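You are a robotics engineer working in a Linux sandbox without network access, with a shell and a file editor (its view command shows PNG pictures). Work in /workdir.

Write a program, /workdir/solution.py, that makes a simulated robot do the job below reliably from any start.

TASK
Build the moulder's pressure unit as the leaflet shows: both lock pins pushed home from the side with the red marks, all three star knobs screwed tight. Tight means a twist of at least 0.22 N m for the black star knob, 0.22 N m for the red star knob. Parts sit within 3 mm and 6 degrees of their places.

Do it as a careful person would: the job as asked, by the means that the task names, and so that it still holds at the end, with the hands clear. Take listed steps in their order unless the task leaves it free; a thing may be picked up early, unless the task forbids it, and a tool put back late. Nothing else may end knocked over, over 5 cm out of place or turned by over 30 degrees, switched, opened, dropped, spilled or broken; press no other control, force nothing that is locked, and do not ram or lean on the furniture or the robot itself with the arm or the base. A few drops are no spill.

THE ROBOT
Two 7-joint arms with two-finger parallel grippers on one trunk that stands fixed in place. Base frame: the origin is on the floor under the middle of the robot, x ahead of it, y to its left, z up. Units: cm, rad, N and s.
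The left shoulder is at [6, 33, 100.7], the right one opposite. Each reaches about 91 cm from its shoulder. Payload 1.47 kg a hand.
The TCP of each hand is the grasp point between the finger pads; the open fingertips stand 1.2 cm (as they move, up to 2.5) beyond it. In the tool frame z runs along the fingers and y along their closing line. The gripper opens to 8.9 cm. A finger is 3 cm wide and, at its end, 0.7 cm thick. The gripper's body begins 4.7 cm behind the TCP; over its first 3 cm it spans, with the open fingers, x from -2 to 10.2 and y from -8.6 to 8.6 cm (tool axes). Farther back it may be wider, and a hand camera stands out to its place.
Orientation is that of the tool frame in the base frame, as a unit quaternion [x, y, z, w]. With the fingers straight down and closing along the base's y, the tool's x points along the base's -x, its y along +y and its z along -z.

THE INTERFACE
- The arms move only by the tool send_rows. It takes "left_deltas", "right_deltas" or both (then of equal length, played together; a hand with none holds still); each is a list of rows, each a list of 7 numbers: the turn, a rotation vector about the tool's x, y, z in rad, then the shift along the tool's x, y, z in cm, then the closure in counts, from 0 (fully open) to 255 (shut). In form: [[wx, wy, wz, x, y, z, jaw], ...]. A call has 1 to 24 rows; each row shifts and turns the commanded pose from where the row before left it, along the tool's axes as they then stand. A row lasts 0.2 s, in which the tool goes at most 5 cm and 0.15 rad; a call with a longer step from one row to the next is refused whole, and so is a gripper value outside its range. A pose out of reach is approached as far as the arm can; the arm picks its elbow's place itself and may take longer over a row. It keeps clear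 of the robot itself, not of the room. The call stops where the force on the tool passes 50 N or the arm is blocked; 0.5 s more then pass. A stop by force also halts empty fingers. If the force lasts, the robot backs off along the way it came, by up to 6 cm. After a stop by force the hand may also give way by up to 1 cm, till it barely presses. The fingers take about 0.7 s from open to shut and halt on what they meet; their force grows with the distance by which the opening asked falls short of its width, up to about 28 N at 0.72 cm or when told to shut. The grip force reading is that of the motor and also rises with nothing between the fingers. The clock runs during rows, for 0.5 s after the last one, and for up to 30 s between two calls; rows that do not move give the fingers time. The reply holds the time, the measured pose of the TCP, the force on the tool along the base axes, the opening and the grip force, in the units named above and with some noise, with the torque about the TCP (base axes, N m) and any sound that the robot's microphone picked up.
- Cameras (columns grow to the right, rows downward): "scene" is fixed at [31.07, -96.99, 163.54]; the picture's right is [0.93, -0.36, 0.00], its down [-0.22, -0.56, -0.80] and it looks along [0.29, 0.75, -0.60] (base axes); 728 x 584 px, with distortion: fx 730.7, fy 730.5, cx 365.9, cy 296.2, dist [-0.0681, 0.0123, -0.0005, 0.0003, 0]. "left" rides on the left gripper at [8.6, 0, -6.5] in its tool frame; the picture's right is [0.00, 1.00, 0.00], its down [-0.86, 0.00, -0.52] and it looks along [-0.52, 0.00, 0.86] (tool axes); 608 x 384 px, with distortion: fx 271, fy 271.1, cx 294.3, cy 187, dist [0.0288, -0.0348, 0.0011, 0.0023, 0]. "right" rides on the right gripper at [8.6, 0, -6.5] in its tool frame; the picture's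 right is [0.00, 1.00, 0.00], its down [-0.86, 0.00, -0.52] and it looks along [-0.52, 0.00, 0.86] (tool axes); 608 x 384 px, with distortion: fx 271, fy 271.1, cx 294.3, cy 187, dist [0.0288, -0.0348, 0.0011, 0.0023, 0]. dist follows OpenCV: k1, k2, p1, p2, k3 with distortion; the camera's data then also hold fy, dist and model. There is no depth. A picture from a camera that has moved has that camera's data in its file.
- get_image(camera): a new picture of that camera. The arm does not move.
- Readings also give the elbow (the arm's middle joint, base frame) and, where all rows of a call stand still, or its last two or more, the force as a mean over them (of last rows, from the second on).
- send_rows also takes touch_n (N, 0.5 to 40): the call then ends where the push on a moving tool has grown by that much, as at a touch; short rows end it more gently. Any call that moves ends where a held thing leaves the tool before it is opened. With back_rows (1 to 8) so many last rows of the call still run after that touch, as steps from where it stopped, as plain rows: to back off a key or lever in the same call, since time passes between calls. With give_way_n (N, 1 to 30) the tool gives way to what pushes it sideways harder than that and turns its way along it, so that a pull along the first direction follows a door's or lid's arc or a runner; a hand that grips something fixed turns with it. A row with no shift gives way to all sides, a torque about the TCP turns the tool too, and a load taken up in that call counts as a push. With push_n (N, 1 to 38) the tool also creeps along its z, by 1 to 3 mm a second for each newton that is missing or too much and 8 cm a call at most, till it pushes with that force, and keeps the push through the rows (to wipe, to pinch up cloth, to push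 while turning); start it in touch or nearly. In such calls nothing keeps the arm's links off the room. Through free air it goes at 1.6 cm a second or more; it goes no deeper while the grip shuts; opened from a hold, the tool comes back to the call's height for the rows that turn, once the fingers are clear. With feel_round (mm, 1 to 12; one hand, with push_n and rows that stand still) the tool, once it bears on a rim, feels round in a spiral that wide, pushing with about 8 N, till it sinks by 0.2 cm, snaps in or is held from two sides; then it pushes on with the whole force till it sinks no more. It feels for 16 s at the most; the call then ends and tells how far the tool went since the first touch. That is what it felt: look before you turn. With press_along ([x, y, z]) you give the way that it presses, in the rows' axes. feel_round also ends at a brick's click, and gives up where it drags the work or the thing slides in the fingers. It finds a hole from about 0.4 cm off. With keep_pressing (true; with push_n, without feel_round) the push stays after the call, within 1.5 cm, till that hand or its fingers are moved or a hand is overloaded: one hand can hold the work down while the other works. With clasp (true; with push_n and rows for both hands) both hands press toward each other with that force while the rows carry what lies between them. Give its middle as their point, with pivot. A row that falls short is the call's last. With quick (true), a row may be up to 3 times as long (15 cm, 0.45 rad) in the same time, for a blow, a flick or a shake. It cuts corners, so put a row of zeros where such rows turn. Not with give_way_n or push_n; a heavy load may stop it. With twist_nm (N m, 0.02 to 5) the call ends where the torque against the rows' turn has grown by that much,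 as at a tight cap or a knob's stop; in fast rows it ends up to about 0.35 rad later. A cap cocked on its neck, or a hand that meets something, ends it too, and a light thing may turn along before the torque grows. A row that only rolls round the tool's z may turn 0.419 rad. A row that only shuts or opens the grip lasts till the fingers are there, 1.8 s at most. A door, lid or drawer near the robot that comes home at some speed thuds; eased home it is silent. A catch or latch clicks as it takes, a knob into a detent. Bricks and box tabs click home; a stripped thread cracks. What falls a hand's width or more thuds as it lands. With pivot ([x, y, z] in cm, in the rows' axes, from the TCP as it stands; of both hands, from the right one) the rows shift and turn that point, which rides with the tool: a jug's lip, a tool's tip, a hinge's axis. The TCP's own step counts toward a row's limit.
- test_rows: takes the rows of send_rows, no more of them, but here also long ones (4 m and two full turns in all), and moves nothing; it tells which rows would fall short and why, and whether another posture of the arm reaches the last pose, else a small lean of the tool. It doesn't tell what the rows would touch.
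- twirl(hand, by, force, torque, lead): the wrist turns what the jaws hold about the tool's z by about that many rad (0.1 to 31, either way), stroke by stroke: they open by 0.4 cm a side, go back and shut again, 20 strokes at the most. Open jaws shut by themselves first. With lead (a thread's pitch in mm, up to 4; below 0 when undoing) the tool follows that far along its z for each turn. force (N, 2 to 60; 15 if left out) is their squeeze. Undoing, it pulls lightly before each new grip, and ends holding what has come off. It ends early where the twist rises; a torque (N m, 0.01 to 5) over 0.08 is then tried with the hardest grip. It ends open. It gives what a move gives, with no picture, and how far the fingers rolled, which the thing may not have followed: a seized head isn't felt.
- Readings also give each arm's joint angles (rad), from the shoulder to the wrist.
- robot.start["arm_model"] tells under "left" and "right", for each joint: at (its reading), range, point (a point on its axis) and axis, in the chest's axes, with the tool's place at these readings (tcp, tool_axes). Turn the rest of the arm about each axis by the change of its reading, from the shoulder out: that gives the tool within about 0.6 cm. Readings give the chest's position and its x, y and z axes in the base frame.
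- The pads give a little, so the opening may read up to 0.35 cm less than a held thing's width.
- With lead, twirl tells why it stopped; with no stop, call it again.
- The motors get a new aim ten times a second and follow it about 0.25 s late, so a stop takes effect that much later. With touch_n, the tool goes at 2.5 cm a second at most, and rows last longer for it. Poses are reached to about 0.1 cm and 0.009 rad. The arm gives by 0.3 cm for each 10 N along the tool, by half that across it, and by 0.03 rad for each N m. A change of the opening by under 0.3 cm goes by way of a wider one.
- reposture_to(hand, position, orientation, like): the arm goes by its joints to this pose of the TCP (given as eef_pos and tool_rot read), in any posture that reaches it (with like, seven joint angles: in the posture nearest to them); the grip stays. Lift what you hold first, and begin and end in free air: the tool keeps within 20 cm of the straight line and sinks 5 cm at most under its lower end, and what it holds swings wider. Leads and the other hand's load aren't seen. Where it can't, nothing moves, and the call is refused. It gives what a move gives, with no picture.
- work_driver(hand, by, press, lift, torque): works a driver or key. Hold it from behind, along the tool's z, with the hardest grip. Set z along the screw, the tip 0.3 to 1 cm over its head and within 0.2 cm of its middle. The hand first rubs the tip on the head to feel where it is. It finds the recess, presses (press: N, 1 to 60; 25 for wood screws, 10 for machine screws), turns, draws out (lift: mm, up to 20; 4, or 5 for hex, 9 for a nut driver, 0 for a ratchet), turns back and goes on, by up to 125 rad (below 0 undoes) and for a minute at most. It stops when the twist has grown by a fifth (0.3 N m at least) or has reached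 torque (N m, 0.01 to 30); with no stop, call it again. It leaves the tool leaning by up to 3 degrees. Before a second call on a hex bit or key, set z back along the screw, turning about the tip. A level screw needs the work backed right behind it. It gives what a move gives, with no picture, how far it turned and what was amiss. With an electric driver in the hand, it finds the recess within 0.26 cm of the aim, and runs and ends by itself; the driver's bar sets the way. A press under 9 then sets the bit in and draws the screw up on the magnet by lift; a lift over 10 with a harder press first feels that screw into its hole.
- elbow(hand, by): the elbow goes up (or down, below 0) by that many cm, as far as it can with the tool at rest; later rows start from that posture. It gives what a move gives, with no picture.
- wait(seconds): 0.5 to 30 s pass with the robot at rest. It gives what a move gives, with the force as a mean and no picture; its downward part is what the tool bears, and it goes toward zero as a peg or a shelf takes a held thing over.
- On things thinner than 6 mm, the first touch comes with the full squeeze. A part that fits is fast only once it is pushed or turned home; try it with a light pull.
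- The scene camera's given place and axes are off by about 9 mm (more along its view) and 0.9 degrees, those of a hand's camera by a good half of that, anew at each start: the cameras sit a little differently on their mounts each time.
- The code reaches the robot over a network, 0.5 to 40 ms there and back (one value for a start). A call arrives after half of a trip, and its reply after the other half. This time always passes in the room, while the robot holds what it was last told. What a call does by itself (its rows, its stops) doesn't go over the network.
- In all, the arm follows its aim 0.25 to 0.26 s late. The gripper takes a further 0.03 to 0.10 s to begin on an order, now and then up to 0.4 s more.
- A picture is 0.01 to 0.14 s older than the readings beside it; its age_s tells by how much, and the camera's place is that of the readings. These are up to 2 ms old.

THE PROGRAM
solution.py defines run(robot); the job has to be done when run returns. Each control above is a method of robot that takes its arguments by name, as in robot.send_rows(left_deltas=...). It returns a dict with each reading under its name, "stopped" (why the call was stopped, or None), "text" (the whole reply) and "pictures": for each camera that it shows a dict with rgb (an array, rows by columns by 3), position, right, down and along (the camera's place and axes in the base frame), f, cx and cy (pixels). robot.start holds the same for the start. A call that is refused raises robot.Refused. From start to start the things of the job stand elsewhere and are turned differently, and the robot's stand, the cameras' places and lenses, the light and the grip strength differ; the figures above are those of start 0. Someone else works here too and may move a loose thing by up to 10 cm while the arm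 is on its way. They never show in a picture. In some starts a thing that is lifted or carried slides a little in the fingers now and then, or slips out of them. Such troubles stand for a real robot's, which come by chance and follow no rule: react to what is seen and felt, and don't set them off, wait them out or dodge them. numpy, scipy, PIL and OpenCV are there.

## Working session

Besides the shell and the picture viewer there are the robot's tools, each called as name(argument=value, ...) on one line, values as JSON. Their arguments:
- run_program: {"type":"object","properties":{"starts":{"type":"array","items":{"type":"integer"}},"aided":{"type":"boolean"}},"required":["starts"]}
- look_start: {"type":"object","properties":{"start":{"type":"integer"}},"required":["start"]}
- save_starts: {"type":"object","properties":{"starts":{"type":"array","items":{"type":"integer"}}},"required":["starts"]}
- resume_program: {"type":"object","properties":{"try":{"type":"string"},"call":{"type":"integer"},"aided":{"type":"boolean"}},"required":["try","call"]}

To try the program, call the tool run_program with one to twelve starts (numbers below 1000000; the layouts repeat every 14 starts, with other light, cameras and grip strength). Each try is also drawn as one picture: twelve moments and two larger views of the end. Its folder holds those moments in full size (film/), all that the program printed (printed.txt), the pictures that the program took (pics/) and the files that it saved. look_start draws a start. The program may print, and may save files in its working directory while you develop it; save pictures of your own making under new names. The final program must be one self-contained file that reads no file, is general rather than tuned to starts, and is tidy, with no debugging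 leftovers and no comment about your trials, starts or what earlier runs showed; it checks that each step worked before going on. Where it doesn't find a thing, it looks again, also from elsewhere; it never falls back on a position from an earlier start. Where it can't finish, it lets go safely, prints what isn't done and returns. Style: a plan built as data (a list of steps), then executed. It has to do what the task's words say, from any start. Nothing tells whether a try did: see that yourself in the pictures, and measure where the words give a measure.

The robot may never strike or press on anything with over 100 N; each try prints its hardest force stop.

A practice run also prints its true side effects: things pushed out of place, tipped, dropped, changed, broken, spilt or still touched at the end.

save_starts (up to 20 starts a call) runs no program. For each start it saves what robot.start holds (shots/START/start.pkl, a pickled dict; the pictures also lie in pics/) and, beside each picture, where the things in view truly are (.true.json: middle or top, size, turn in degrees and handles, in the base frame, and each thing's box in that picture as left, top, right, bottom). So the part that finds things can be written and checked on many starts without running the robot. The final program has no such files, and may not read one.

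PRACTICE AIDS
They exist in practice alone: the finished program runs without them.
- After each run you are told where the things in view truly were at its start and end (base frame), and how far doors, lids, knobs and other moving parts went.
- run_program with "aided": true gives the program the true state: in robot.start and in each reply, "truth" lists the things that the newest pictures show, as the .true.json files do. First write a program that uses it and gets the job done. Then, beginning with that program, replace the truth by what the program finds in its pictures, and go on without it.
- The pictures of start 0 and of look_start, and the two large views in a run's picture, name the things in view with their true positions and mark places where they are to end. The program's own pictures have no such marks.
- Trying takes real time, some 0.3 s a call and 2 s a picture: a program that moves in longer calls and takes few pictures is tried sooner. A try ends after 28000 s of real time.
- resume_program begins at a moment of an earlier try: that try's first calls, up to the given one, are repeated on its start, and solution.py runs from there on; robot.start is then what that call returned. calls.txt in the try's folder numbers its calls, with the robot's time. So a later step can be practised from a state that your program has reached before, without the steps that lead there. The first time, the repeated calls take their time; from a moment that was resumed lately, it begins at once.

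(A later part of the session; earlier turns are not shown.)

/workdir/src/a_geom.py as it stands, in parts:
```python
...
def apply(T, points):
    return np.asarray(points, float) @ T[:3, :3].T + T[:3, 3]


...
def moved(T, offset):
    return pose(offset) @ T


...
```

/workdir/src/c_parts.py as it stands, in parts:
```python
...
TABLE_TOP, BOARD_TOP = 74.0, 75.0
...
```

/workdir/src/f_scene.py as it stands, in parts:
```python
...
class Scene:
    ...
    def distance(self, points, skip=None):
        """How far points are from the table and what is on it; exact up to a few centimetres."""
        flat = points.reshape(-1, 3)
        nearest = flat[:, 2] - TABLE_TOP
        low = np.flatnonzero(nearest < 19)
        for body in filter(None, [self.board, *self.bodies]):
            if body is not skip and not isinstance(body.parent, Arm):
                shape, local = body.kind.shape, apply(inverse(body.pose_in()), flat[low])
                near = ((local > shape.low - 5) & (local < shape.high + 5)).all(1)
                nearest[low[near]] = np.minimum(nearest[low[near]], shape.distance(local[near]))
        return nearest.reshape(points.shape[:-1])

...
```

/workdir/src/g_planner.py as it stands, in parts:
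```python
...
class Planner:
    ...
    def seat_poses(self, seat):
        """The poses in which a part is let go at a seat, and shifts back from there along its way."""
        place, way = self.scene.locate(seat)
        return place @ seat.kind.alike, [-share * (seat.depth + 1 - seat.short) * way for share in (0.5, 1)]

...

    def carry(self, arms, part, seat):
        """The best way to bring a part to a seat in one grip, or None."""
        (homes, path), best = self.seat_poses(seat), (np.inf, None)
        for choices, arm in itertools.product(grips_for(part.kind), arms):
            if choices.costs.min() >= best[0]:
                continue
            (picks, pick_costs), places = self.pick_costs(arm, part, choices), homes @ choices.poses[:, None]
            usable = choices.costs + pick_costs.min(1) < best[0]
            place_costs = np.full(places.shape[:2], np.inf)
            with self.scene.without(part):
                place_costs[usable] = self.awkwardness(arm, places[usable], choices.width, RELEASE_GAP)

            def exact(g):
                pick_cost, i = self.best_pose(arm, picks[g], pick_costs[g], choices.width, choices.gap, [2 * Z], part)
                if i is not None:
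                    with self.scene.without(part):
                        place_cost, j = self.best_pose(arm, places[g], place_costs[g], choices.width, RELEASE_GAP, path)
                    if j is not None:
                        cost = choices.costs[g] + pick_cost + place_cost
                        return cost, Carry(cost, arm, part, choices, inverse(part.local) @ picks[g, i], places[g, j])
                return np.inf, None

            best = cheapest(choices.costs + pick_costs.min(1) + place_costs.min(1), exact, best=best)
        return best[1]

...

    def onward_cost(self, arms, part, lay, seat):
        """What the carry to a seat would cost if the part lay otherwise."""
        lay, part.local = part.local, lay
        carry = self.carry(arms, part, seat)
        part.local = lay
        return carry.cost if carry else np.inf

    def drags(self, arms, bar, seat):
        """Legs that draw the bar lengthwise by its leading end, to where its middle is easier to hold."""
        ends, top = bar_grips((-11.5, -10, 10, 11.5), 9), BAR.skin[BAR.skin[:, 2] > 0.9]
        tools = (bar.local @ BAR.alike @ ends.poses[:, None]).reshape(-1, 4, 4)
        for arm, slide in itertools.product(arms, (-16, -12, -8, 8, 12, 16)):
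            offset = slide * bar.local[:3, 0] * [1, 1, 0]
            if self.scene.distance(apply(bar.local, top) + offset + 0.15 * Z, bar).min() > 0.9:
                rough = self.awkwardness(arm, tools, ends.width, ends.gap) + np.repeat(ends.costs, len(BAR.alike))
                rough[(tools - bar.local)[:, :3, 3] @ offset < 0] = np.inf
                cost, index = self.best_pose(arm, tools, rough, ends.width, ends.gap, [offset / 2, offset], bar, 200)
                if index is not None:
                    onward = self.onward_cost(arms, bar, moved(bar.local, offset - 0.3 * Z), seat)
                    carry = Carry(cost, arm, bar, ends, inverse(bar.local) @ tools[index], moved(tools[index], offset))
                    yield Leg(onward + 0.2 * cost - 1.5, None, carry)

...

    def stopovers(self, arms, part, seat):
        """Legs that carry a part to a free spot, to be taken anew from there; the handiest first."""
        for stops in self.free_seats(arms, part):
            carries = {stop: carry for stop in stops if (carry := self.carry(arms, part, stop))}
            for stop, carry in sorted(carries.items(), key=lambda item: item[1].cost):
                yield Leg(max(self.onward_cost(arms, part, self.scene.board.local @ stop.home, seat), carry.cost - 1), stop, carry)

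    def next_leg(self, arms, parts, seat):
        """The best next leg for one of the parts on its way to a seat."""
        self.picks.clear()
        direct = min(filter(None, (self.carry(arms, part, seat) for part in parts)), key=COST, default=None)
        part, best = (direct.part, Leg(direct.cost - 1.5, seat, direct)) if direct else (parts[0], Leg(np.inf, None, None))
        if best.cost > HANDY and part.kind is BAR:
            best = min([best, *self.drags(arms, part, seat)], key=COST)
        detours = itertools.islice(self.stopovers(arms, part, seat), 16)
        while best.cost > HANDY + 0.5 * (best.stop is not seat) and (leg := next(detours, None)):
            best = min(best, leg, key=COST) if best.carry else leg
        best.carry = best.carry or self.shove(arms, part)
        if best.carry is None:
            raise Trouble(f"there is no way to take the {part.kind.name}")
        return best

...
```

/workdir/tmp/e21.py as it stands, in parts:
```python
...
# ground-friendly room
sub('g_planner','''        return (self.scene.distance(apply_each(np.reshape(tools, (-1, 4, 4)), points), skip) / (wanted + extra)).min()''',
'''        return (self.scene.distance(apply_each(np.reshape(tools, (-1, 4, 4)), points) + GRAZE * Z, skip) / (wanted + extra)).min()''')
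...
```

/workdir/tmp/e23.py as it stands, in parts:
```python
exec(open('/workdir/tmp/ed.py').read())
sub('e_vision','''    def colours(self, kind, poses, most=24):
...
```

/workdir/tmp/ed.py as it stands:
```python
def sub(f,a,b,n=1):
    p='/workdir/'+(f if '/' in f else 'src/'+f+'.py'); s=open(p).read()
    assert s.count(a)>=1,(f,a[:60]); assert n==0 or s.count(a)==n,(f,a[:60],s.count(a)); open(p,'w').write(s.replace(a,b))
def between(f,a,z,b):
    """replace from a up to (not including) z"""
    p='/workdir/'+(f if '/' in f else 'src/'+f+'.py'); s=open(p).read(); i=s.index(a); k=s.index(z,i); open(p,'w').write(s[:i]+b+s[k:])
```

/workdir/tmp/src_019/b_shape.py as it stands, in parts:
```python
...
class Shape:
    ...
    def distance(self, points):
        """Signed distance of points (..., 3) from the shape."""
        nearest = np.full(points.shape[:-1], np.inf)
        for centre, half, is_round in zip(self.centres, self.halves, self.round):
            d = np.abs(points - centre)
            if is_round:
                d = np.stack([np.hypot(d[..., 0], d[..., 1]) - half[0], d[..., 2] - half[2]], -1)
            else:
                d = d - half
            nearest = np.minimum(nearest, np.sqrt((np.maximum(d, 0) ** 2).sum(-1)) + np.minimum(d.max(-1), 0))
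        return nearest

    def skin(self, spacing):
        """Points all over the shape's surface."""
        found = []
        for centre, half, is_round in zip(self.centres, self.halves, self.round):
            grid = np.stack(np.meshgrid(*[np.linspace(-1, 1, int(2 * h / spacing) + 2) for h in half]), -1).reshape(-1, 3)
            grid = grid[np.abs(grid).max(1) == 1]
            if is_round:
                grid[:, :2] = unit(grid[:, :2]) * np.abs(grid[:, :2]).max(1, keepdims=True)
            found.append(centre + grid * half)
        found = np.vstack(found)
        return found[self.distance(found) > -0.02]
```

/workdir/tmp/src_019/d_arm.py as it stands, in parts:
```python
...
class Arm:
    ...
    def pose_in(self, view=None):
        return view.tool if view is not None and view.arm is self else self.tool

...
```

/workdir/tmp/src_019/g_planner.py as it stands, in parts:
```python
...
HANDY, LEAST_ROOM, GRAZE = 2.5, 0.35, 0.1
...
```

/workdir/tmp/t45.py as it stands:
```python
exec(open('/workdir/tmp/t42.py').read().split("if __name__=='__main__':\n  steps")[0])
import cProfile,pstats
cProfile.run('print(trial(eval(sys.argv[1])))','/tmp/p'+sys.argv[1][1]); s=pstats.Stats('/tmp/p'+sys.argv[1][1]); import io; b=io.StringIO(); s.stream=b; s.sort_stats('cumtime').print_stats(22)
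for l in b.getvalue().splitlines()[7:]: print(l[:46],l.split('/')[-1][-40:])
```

```bash
cd /workdir && export OMP_NUM_THREADS=1 OPENBLAS_NUM_THREADS=1 && sed -n 56,62p src/a_geom.py && python - <<'E'
exec(open('tmp/ed.py').read())
between('b_shape','        nearest = np.full(points.shape[:-1], np.inf)','    def skin(','''        x, y, z = np.ascontiguousarray(np.moveaxis(points, -1, 0), np.float32)
        nearest = np.inf
        for centre, half, is_round in zip(self.centres.tolist(), self.halves.tolist(), self.round):
            a, b, c = np.abs(x - centre[0]), np.abs(y - centre[1]), np.abs(z - centre[2]) - half[2]
            a, b = (np.sqrt(a * a + b * b) - half[0], -half[0]) if is_round else (a - half[0], b - half[1])
            outside = np.sqrt(a.clip(0) ** 2 + np.float32(np.maximum(b, 0)) ** 2 + c.clip(0) ** 2)
            nearest = np.minimum(nearest, outside + np.minimum(np.maximum(np.maximum(a, b), c), 0))
        return nearest

''')
between('f_scene','        flat = points.reshape(-1, 3)\n        nearest','        return nearest.reshape','''        x, y, z = flat = np.ascontiguousarray(points.reshape(-1, 3).T, np.float32)
        nearest = z - TABLE_TOP
        for body in filter(None, [self.board, *self.bodies]):
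            if body is not skip and not isinstance(body.parent, Arm):
                shape, T = body.kind.shape, body.pose_in()
                middle, reach = apply(T, shape.middle).tolist(), (np.abs(T[:3, :3]) @ (shape.high - shape.middle) + 5).tolist()
                near = np.flatnonzero((np.abs(x - middle[0]) < reach[0]) & (np.abs(y - middle[1]) < reach[1]) & (z < middle[2] + reach[2]))
                if len(near):
                    nearest[near] = np.minimum(nearest[near], shape.distance((T[:3, :3].T @ (flat[:, near] - T[:3, 3:])).T))
''')
sub('g_planner','''    def carry(self, arms, part, seat):
        """The best way to bring a part to a seat in one grip, or None."""
        (homes, path), best = self.seat_poses(seat), (np.inf, None)''','''    def carry(self, arms, part, seat, limit=np.inf):
        """The best way to bring a part to a seat in one grip, at less cost than the limit; or None."""
        (homes, path), best = self.seat_poses(seat), (limit, None)''')
sub('g_planner','''    def onward_cost(self, arms, part, lay, seat):
        """What the carry to a seat would cost if the part lay otherwise."""
        lay, part.local = part.local, lay
        carry = self.carry(arms, part, seat)''','''    def onward_cost(self, arms, part, lay, seat, limit):
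        """What the carry to a seat would cost if the part lay otherwise."""
        lay, part.local = part.local, lay
        carry = self.carry(arms, part, seat, limit)''')
sub('g_planner',"moved(bar.local, offset - 0.3 * Z), seat)","moved(bar.local, offset - 0.3 * Z), seat, np.inf)")
sub('g_planner',"def stopovers(self, arms, part, seat):","def stopovers(self, arms, part, seat, limit):")
sub('g_planner',"(carry := self.carry(arms, part, stop))}","(carry := self.carry(arms, part, stop, limit + 1))}")
sub('g_planner',"@ stop.home, seat), carry.cost - 1)","@ stop.home, seat, min(limit, 2 * HANDY)), carry.cost - 1)")
sub('g_planner',"self.stopovers(arms, part, seat), 16)","self.stopovers(arms, part, seat, best.cost), 16)")
E
(python tmp/t45.py '(1,9,0)' > tmp/o1.txt 2>&1 & python tmp/t45.py '(0,5,0)' > tmp/o2.txt 2>&1; wait); cat tmp/o1.txt; head -16 tmp/o2.txt
```

```text
def apply(T, points):
    return np.asarray(points, float) @ T[:3, :3].T + T[:3, 3]


def apply_each(poses, points):
(True, 'bed[5.3 1.3 5.6] x66 t90 l0.7w1.8g1.8 via t90 l4.3w1.8g1.8')
   ncalls  tottime  percall  cumtime  percall  mtime  percall filename:lineno(function)
        1    0.000    0.000   27.313   27.313    27.313 {built-in method builtins.exec}
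        1    0.006    0.006   27.313   27.313  6   27.313   27.313 <string>:1(<module>)
        1    0.000    0.000   27.306   27.306  000   27.306   27.306 <string>:11(trial)
        2    0.000    0.000   27.300   13.650  g_planner.py:348(next_leg)
       74    0.722    0.010   27.148    0.367  g_planner.py:204(carry)
 1098/118    0.002    0.000   23.865    0.202     0.202 {built-in method builtins.next}
       34    0.001    0.000   23.864    0.702  g_planner.py:341(stopovers)
       32    0.000    0.000   21.016    0.657  g_planner.py:280(onward_cost)
     1931    5.930    0.003   16.086    0.008  f_scene.py:121(distance)
      602    1.058    0.002   15.677    0.026  g_planner.py:160(awkwardness)
      368    0.454    0.001   13.804    0.038  g_planner.py:195(pick_costs)
  688/368    0.013    0.000    9.697    0.026  g_planner.py:119(cheapest)
      178    0.006    0.000    9.686    0.054  g_planner.py:216(exact)
      320    0.001    0.000    9.671    0.030  g_planner.py:176(best_pose)
      736    0.022    0.000    9.654    0.013  g_planner.py:179(exact)
    10900    6.612    0.001    8.725    0.001  b_shape.py:113(distance)
     1329    0.236    0.000    6.362    0.005  g_planner.py:152(room)
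  980/788    0.003    0.000    3.432    0.004      0.004 {built-in method builtins.min}
        4    0.000    0.000    3.430    0.858  g_planner.py:351(<genexpr>)
      242    0.277    0.001    3.201    0.013  d_arm.py:131(solve)
     1775    0.678    0.000    1.998    0.001  d_arm.py:108(forward)
    17260    0.574    0.000    1.696    0.000  numeric.py:1556(cross)
 
 
(True, 'bed[-22.4  -0.6   0.6] x63 t96 r4.1w0.56g1.8 via t96 r2.8w1.4g1.8')
   ncalls  tottime  percall  cumtime  percall  mtime  percall filename:lineno(function)
        1    0.000    0.000   14.182   14.182    14.182 {built-in method builtins.exec}
        1    0.000    0.000   14.182   14.182  0   14.182   14.182 <string>:1(<module>)
        1    0.000    0.000   14.181   14.181  000   14.181   14.181 <string>:11(trial)
        2    0.001    0.001   14.175    7.088  g_planner.py:348(next_leg)
       40    0.648    0.016   14.015    0.350  g_planner.py:204(carry)
  1222/87    0.002    0.000   11.169    0.128     0.128 {built-in method builtins.next}
       17    0.001    0.000   11.169    0.657  g_planner.py:341(stopovers)
  766/446    0.010    0.000    8.004    0.018  g_planner.py:119(cheapest)
      175    0.007    0.000    7.992    0.046  g_planner.py:216(exact)
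      320    0.001    0.000    7.971    0.025  g_planner.py:176(best_pose)
      383    0.012    0.000    7.959    0.021  g_planner.py:179(exact)
       16    0.000    0.000    6.967    0.435  g_planner.py:280(onward_cost)
     1245    1.764    0.001    5.222    0.004  f_scene.py:121(distance)
      314    0.426    0.001    4.811    0.015  d_arm.py:131(solve)
```

```bash
cd /workdir && export OMP_NUM_THREADS=1 OPENBLAS_NUM_THREADS=1 && python - <<'E'
exec(open('tmp/ed.py').read())
sub('b_shape',"""(np.sqrt(a * a + b * b) - half[0], -half[0]) if is_round""","""(np.sqrt(a * a + b * b) - half[0], np.full_like(b, -half[0])) if is_round""")
sub('b_shape',"np.float32(np.maximum(b, 0)) ** 2","b.clip(0) ** 2")
E
(timeout 570 python tmp/t42.py 7,8,10,5 0,1 > tmp/o1.txt 2>&1 &  timeout 570 python tmp/t42.py 12,14,15,9 0,1 > tmp/o2.txt 2>&1; wait); cat tmp/o1.txt tmp/o2.txt | cut -c1-260
```

```text
put on side guide 2 ok 28 fail 0 via 11 shove 0 147s
lay in the pressure plate ok 28 fail 0 via 0 shove 1 17s
    (3, 10, 1) bed[ 2.1 10.1  0.5] x65 t0 r8.4w0.1g1.8 SHOVE bed[ 0.5 10.   0.5] x66 t0 NONE 13s
    (10, 10, 0) bed[ 1.2 18.   0.1] x88 t9 NONE 3s
    (10, 10, 1) bed[-1.8  8.7  3.7] x79 t25 NONE 13s
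    (12, 10, 0) bed[20.7  8.5  2.3] x78 t47 r12.3w0.1g1.8 SHOVE bed[18.7  8.4  2.2] x78 t48 r13.2w0.1g1.8 SHOVE bed[18.7  8.7  1.6] x79 t90 r12.4w0.1g1.8 SHOVE bed[16.6  8.6  1.6] x78 t90 NONE 19s
put on the bridge bar ok 22 fail 4 via 0 shove 6 152s
    (3, 5, 1) bed[-10.6   3.6   1.8] x75 t98 NONE 4s
    (6, 5, 0) bed[14.1 -1.1  0.6] x61 t96 NONE 15s
    (9, 5, 0) bed[-13.9  -7.4   0.6] x61 t96 r11.1w0.1g1.8 SHOVE bed[-13.8  -7.3   0.6] x61 t96 NONE 12s
    (11, 5, 0) bed[ 6.2 43.4 -0.4] x57 t96 NONE 4s
push in lock pin 2 ok 24 fail 4 via 6 shove 3 159s
    (3, 12, 1) bed[-15.6  -0.5   0.3] x82 t0 NONE 2s
    (9, 12, 0) bed[-8.7  3.2  1.5] x69 t0 NONE 4s
    (9, 12, 1) bed[18.9 11.9  0.3] x77 t0 r2.5w2.6g1.8 via t0 r1.7w2.6g1.8 via t0 r1.7w2.6g1.8 via t0 r1.7w2.6g1.8 via t0 r1.7w2.6g1.8 via t0 r1.7w2.6g1.8 via t0 LOOP 13s
    (10, 12, 0) bed[19.8 10.1  0.3] x80 t0 NONE 2s
    (10, 12, 1) bed[14.6  8.1  0.3] x78 t0 NONE 2s
    (12, 12, 0) bed[0.5 1.9 5.8] x72 t52 NONE 11s
    (12, 12, 1) bed[-7.9  2.5  2.5] x72 t54 NONE 3s
put on washer 2 ok 20 fail 7 via 3 shove 1 54s
    (9, 14, 1) bed[32.3 28.9  0.6] x95 t54 NONE 3s
    (11, 14, 1) bed[-18.7  -4.    1.7] x82 t54 l5.8w0.1g1.8 SHOVE bed[-19.   -2.7   1.7] x83 t54 l6.4w0.1g1.8 SHOVE bed[-18.7  -1.4   1.7] x82 t54 l6.1w0.1g1.8 SHOVE bed[-17.9   0.4   1.6] x82 t54 l6.5w0.1g1.8 SHOVE bed[-17.7   1.6   1.6] x82 t54 l7.6w0.1g1.8 
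    (12, 14, 1) bed[ 2.6 14.6  1.6] x84 t54 l7.3w0.1g1.8 SHOVE bed[ 4.1 15.   1.6] x84 t54 l7.8w0.1g1.8 SHOVE bed[ 4.6 17.3  1. ] x86 t90 NONE 14s
screw on black star knob 2 ok 23 fail 3 via 14 shove 3 240s
    (12, 15, 1) bed[8.7 5.5 2.9] x75 t54 NONE 8s
screw on the red star knob ok 23 fail 1 via 12 shove 0 217s
```

```bash
cd /workdir && export OMP_NUM_THREADS=1 OPENBLAS_NUM_THREADS=1 && python tmp/t44.py '[(3,10,1),(10,10,0),(10,10,1),(12,10,0),(3,5,1),(6,5,0),(9,5,0),(3,12,1),(9,12,0),(9,12,1),(10,12,0),(10,12,1),(12,12,0),(12,12,1),(12,15,1)]'
```

```text
(no output)
```

View /workdir/tmp/a.png

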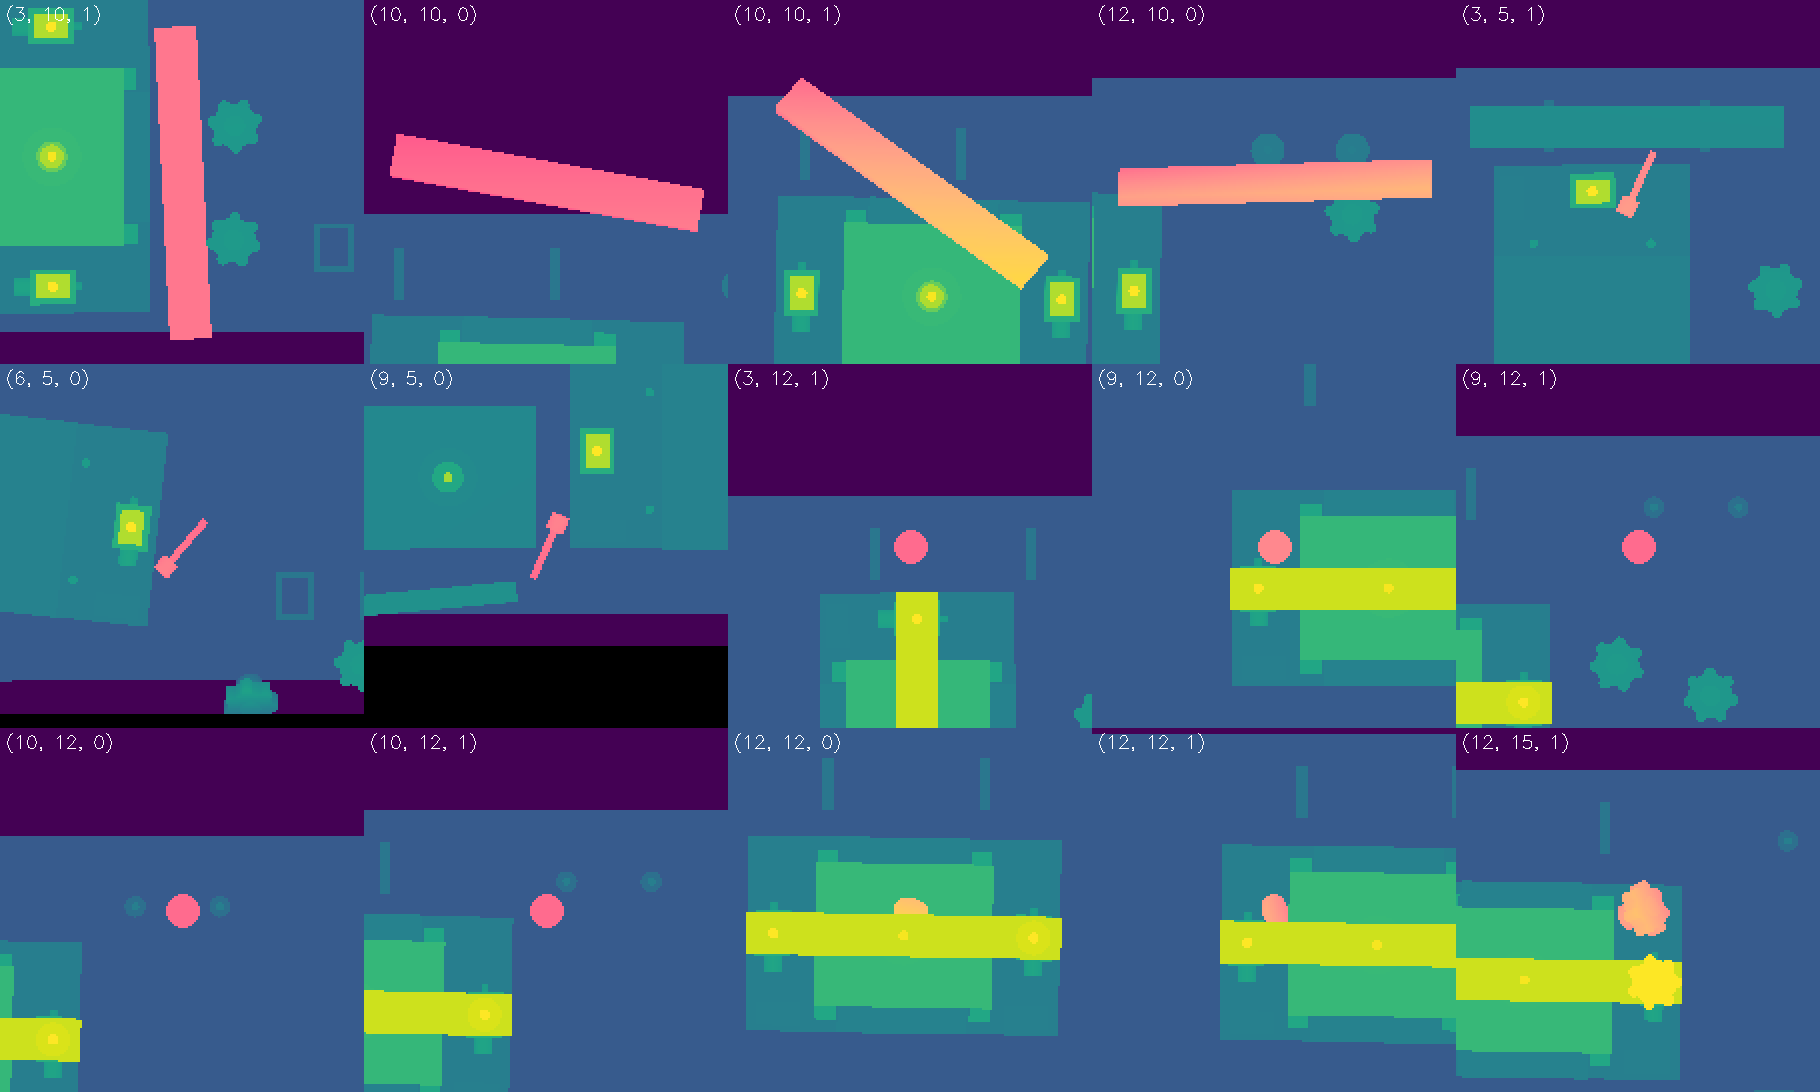

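```bash
cd /workdir && wc -l src/* && ls tmp | head -100
```

```text
   111 src/a_geom.py
   134 src/b_shape.py
   198 src/c_parts.py
   219 src/d_arm.py
   329 src/e_vision.py
   356 src/f_scene.py
   394 src/g_planner.py
   460 src/h_job.py
  2201 total
a.png
b.png
ba.py
ba1.pkl
ba1.py
ba2.pkl
ba2.py
ba3.py
ba4.pkl
ba4.py
ba5.py
colours.pkl
crop.py
dev.py
devwrap.py
dims.py
drop.py
drops.pkl
e1.py
e10.py
e11.py
e12.py
e13.py
e14.py
e15.py
e16.py
e17.py
e18.py
e19.py
e2.py
e20.py
e21.py
e22.py
e23.py
e3.py
e4.py
e5.py
e6.py
e7.py
e8.py
e9.py
ed.py
exp0.py
grip.py
kin0.py
m0.png
m12.png
m4.png
m8.png
meas.py
mont.py
mounts.pkl
mounts_old.pkl
o1
o1.txt
o2
o2.txt
old_scenes
ortho.py
rp.py
scene0.pkl
scene1.pkl
scene10.pkl
scene11.pkl
scene12.pkl
scene13.pkl
scene2.pkl
scene3.pkl
scene4.pkl
scene5.pkl
scene6.pkl
scene7.pkl
scene8.pkl
scene9.pkl
sheet.py
show.py
src_018
src_019
t1.py
t10.py
t11.py
t12.py
t13.py
t14.py
t15.py
t16.py
t17.py
t18.py
t19.py
t2.py
t20.py
t21.py
t22.py
t23.py
t24.py
t25.py
t26.py
t27.py
t28.py
t29.py
```

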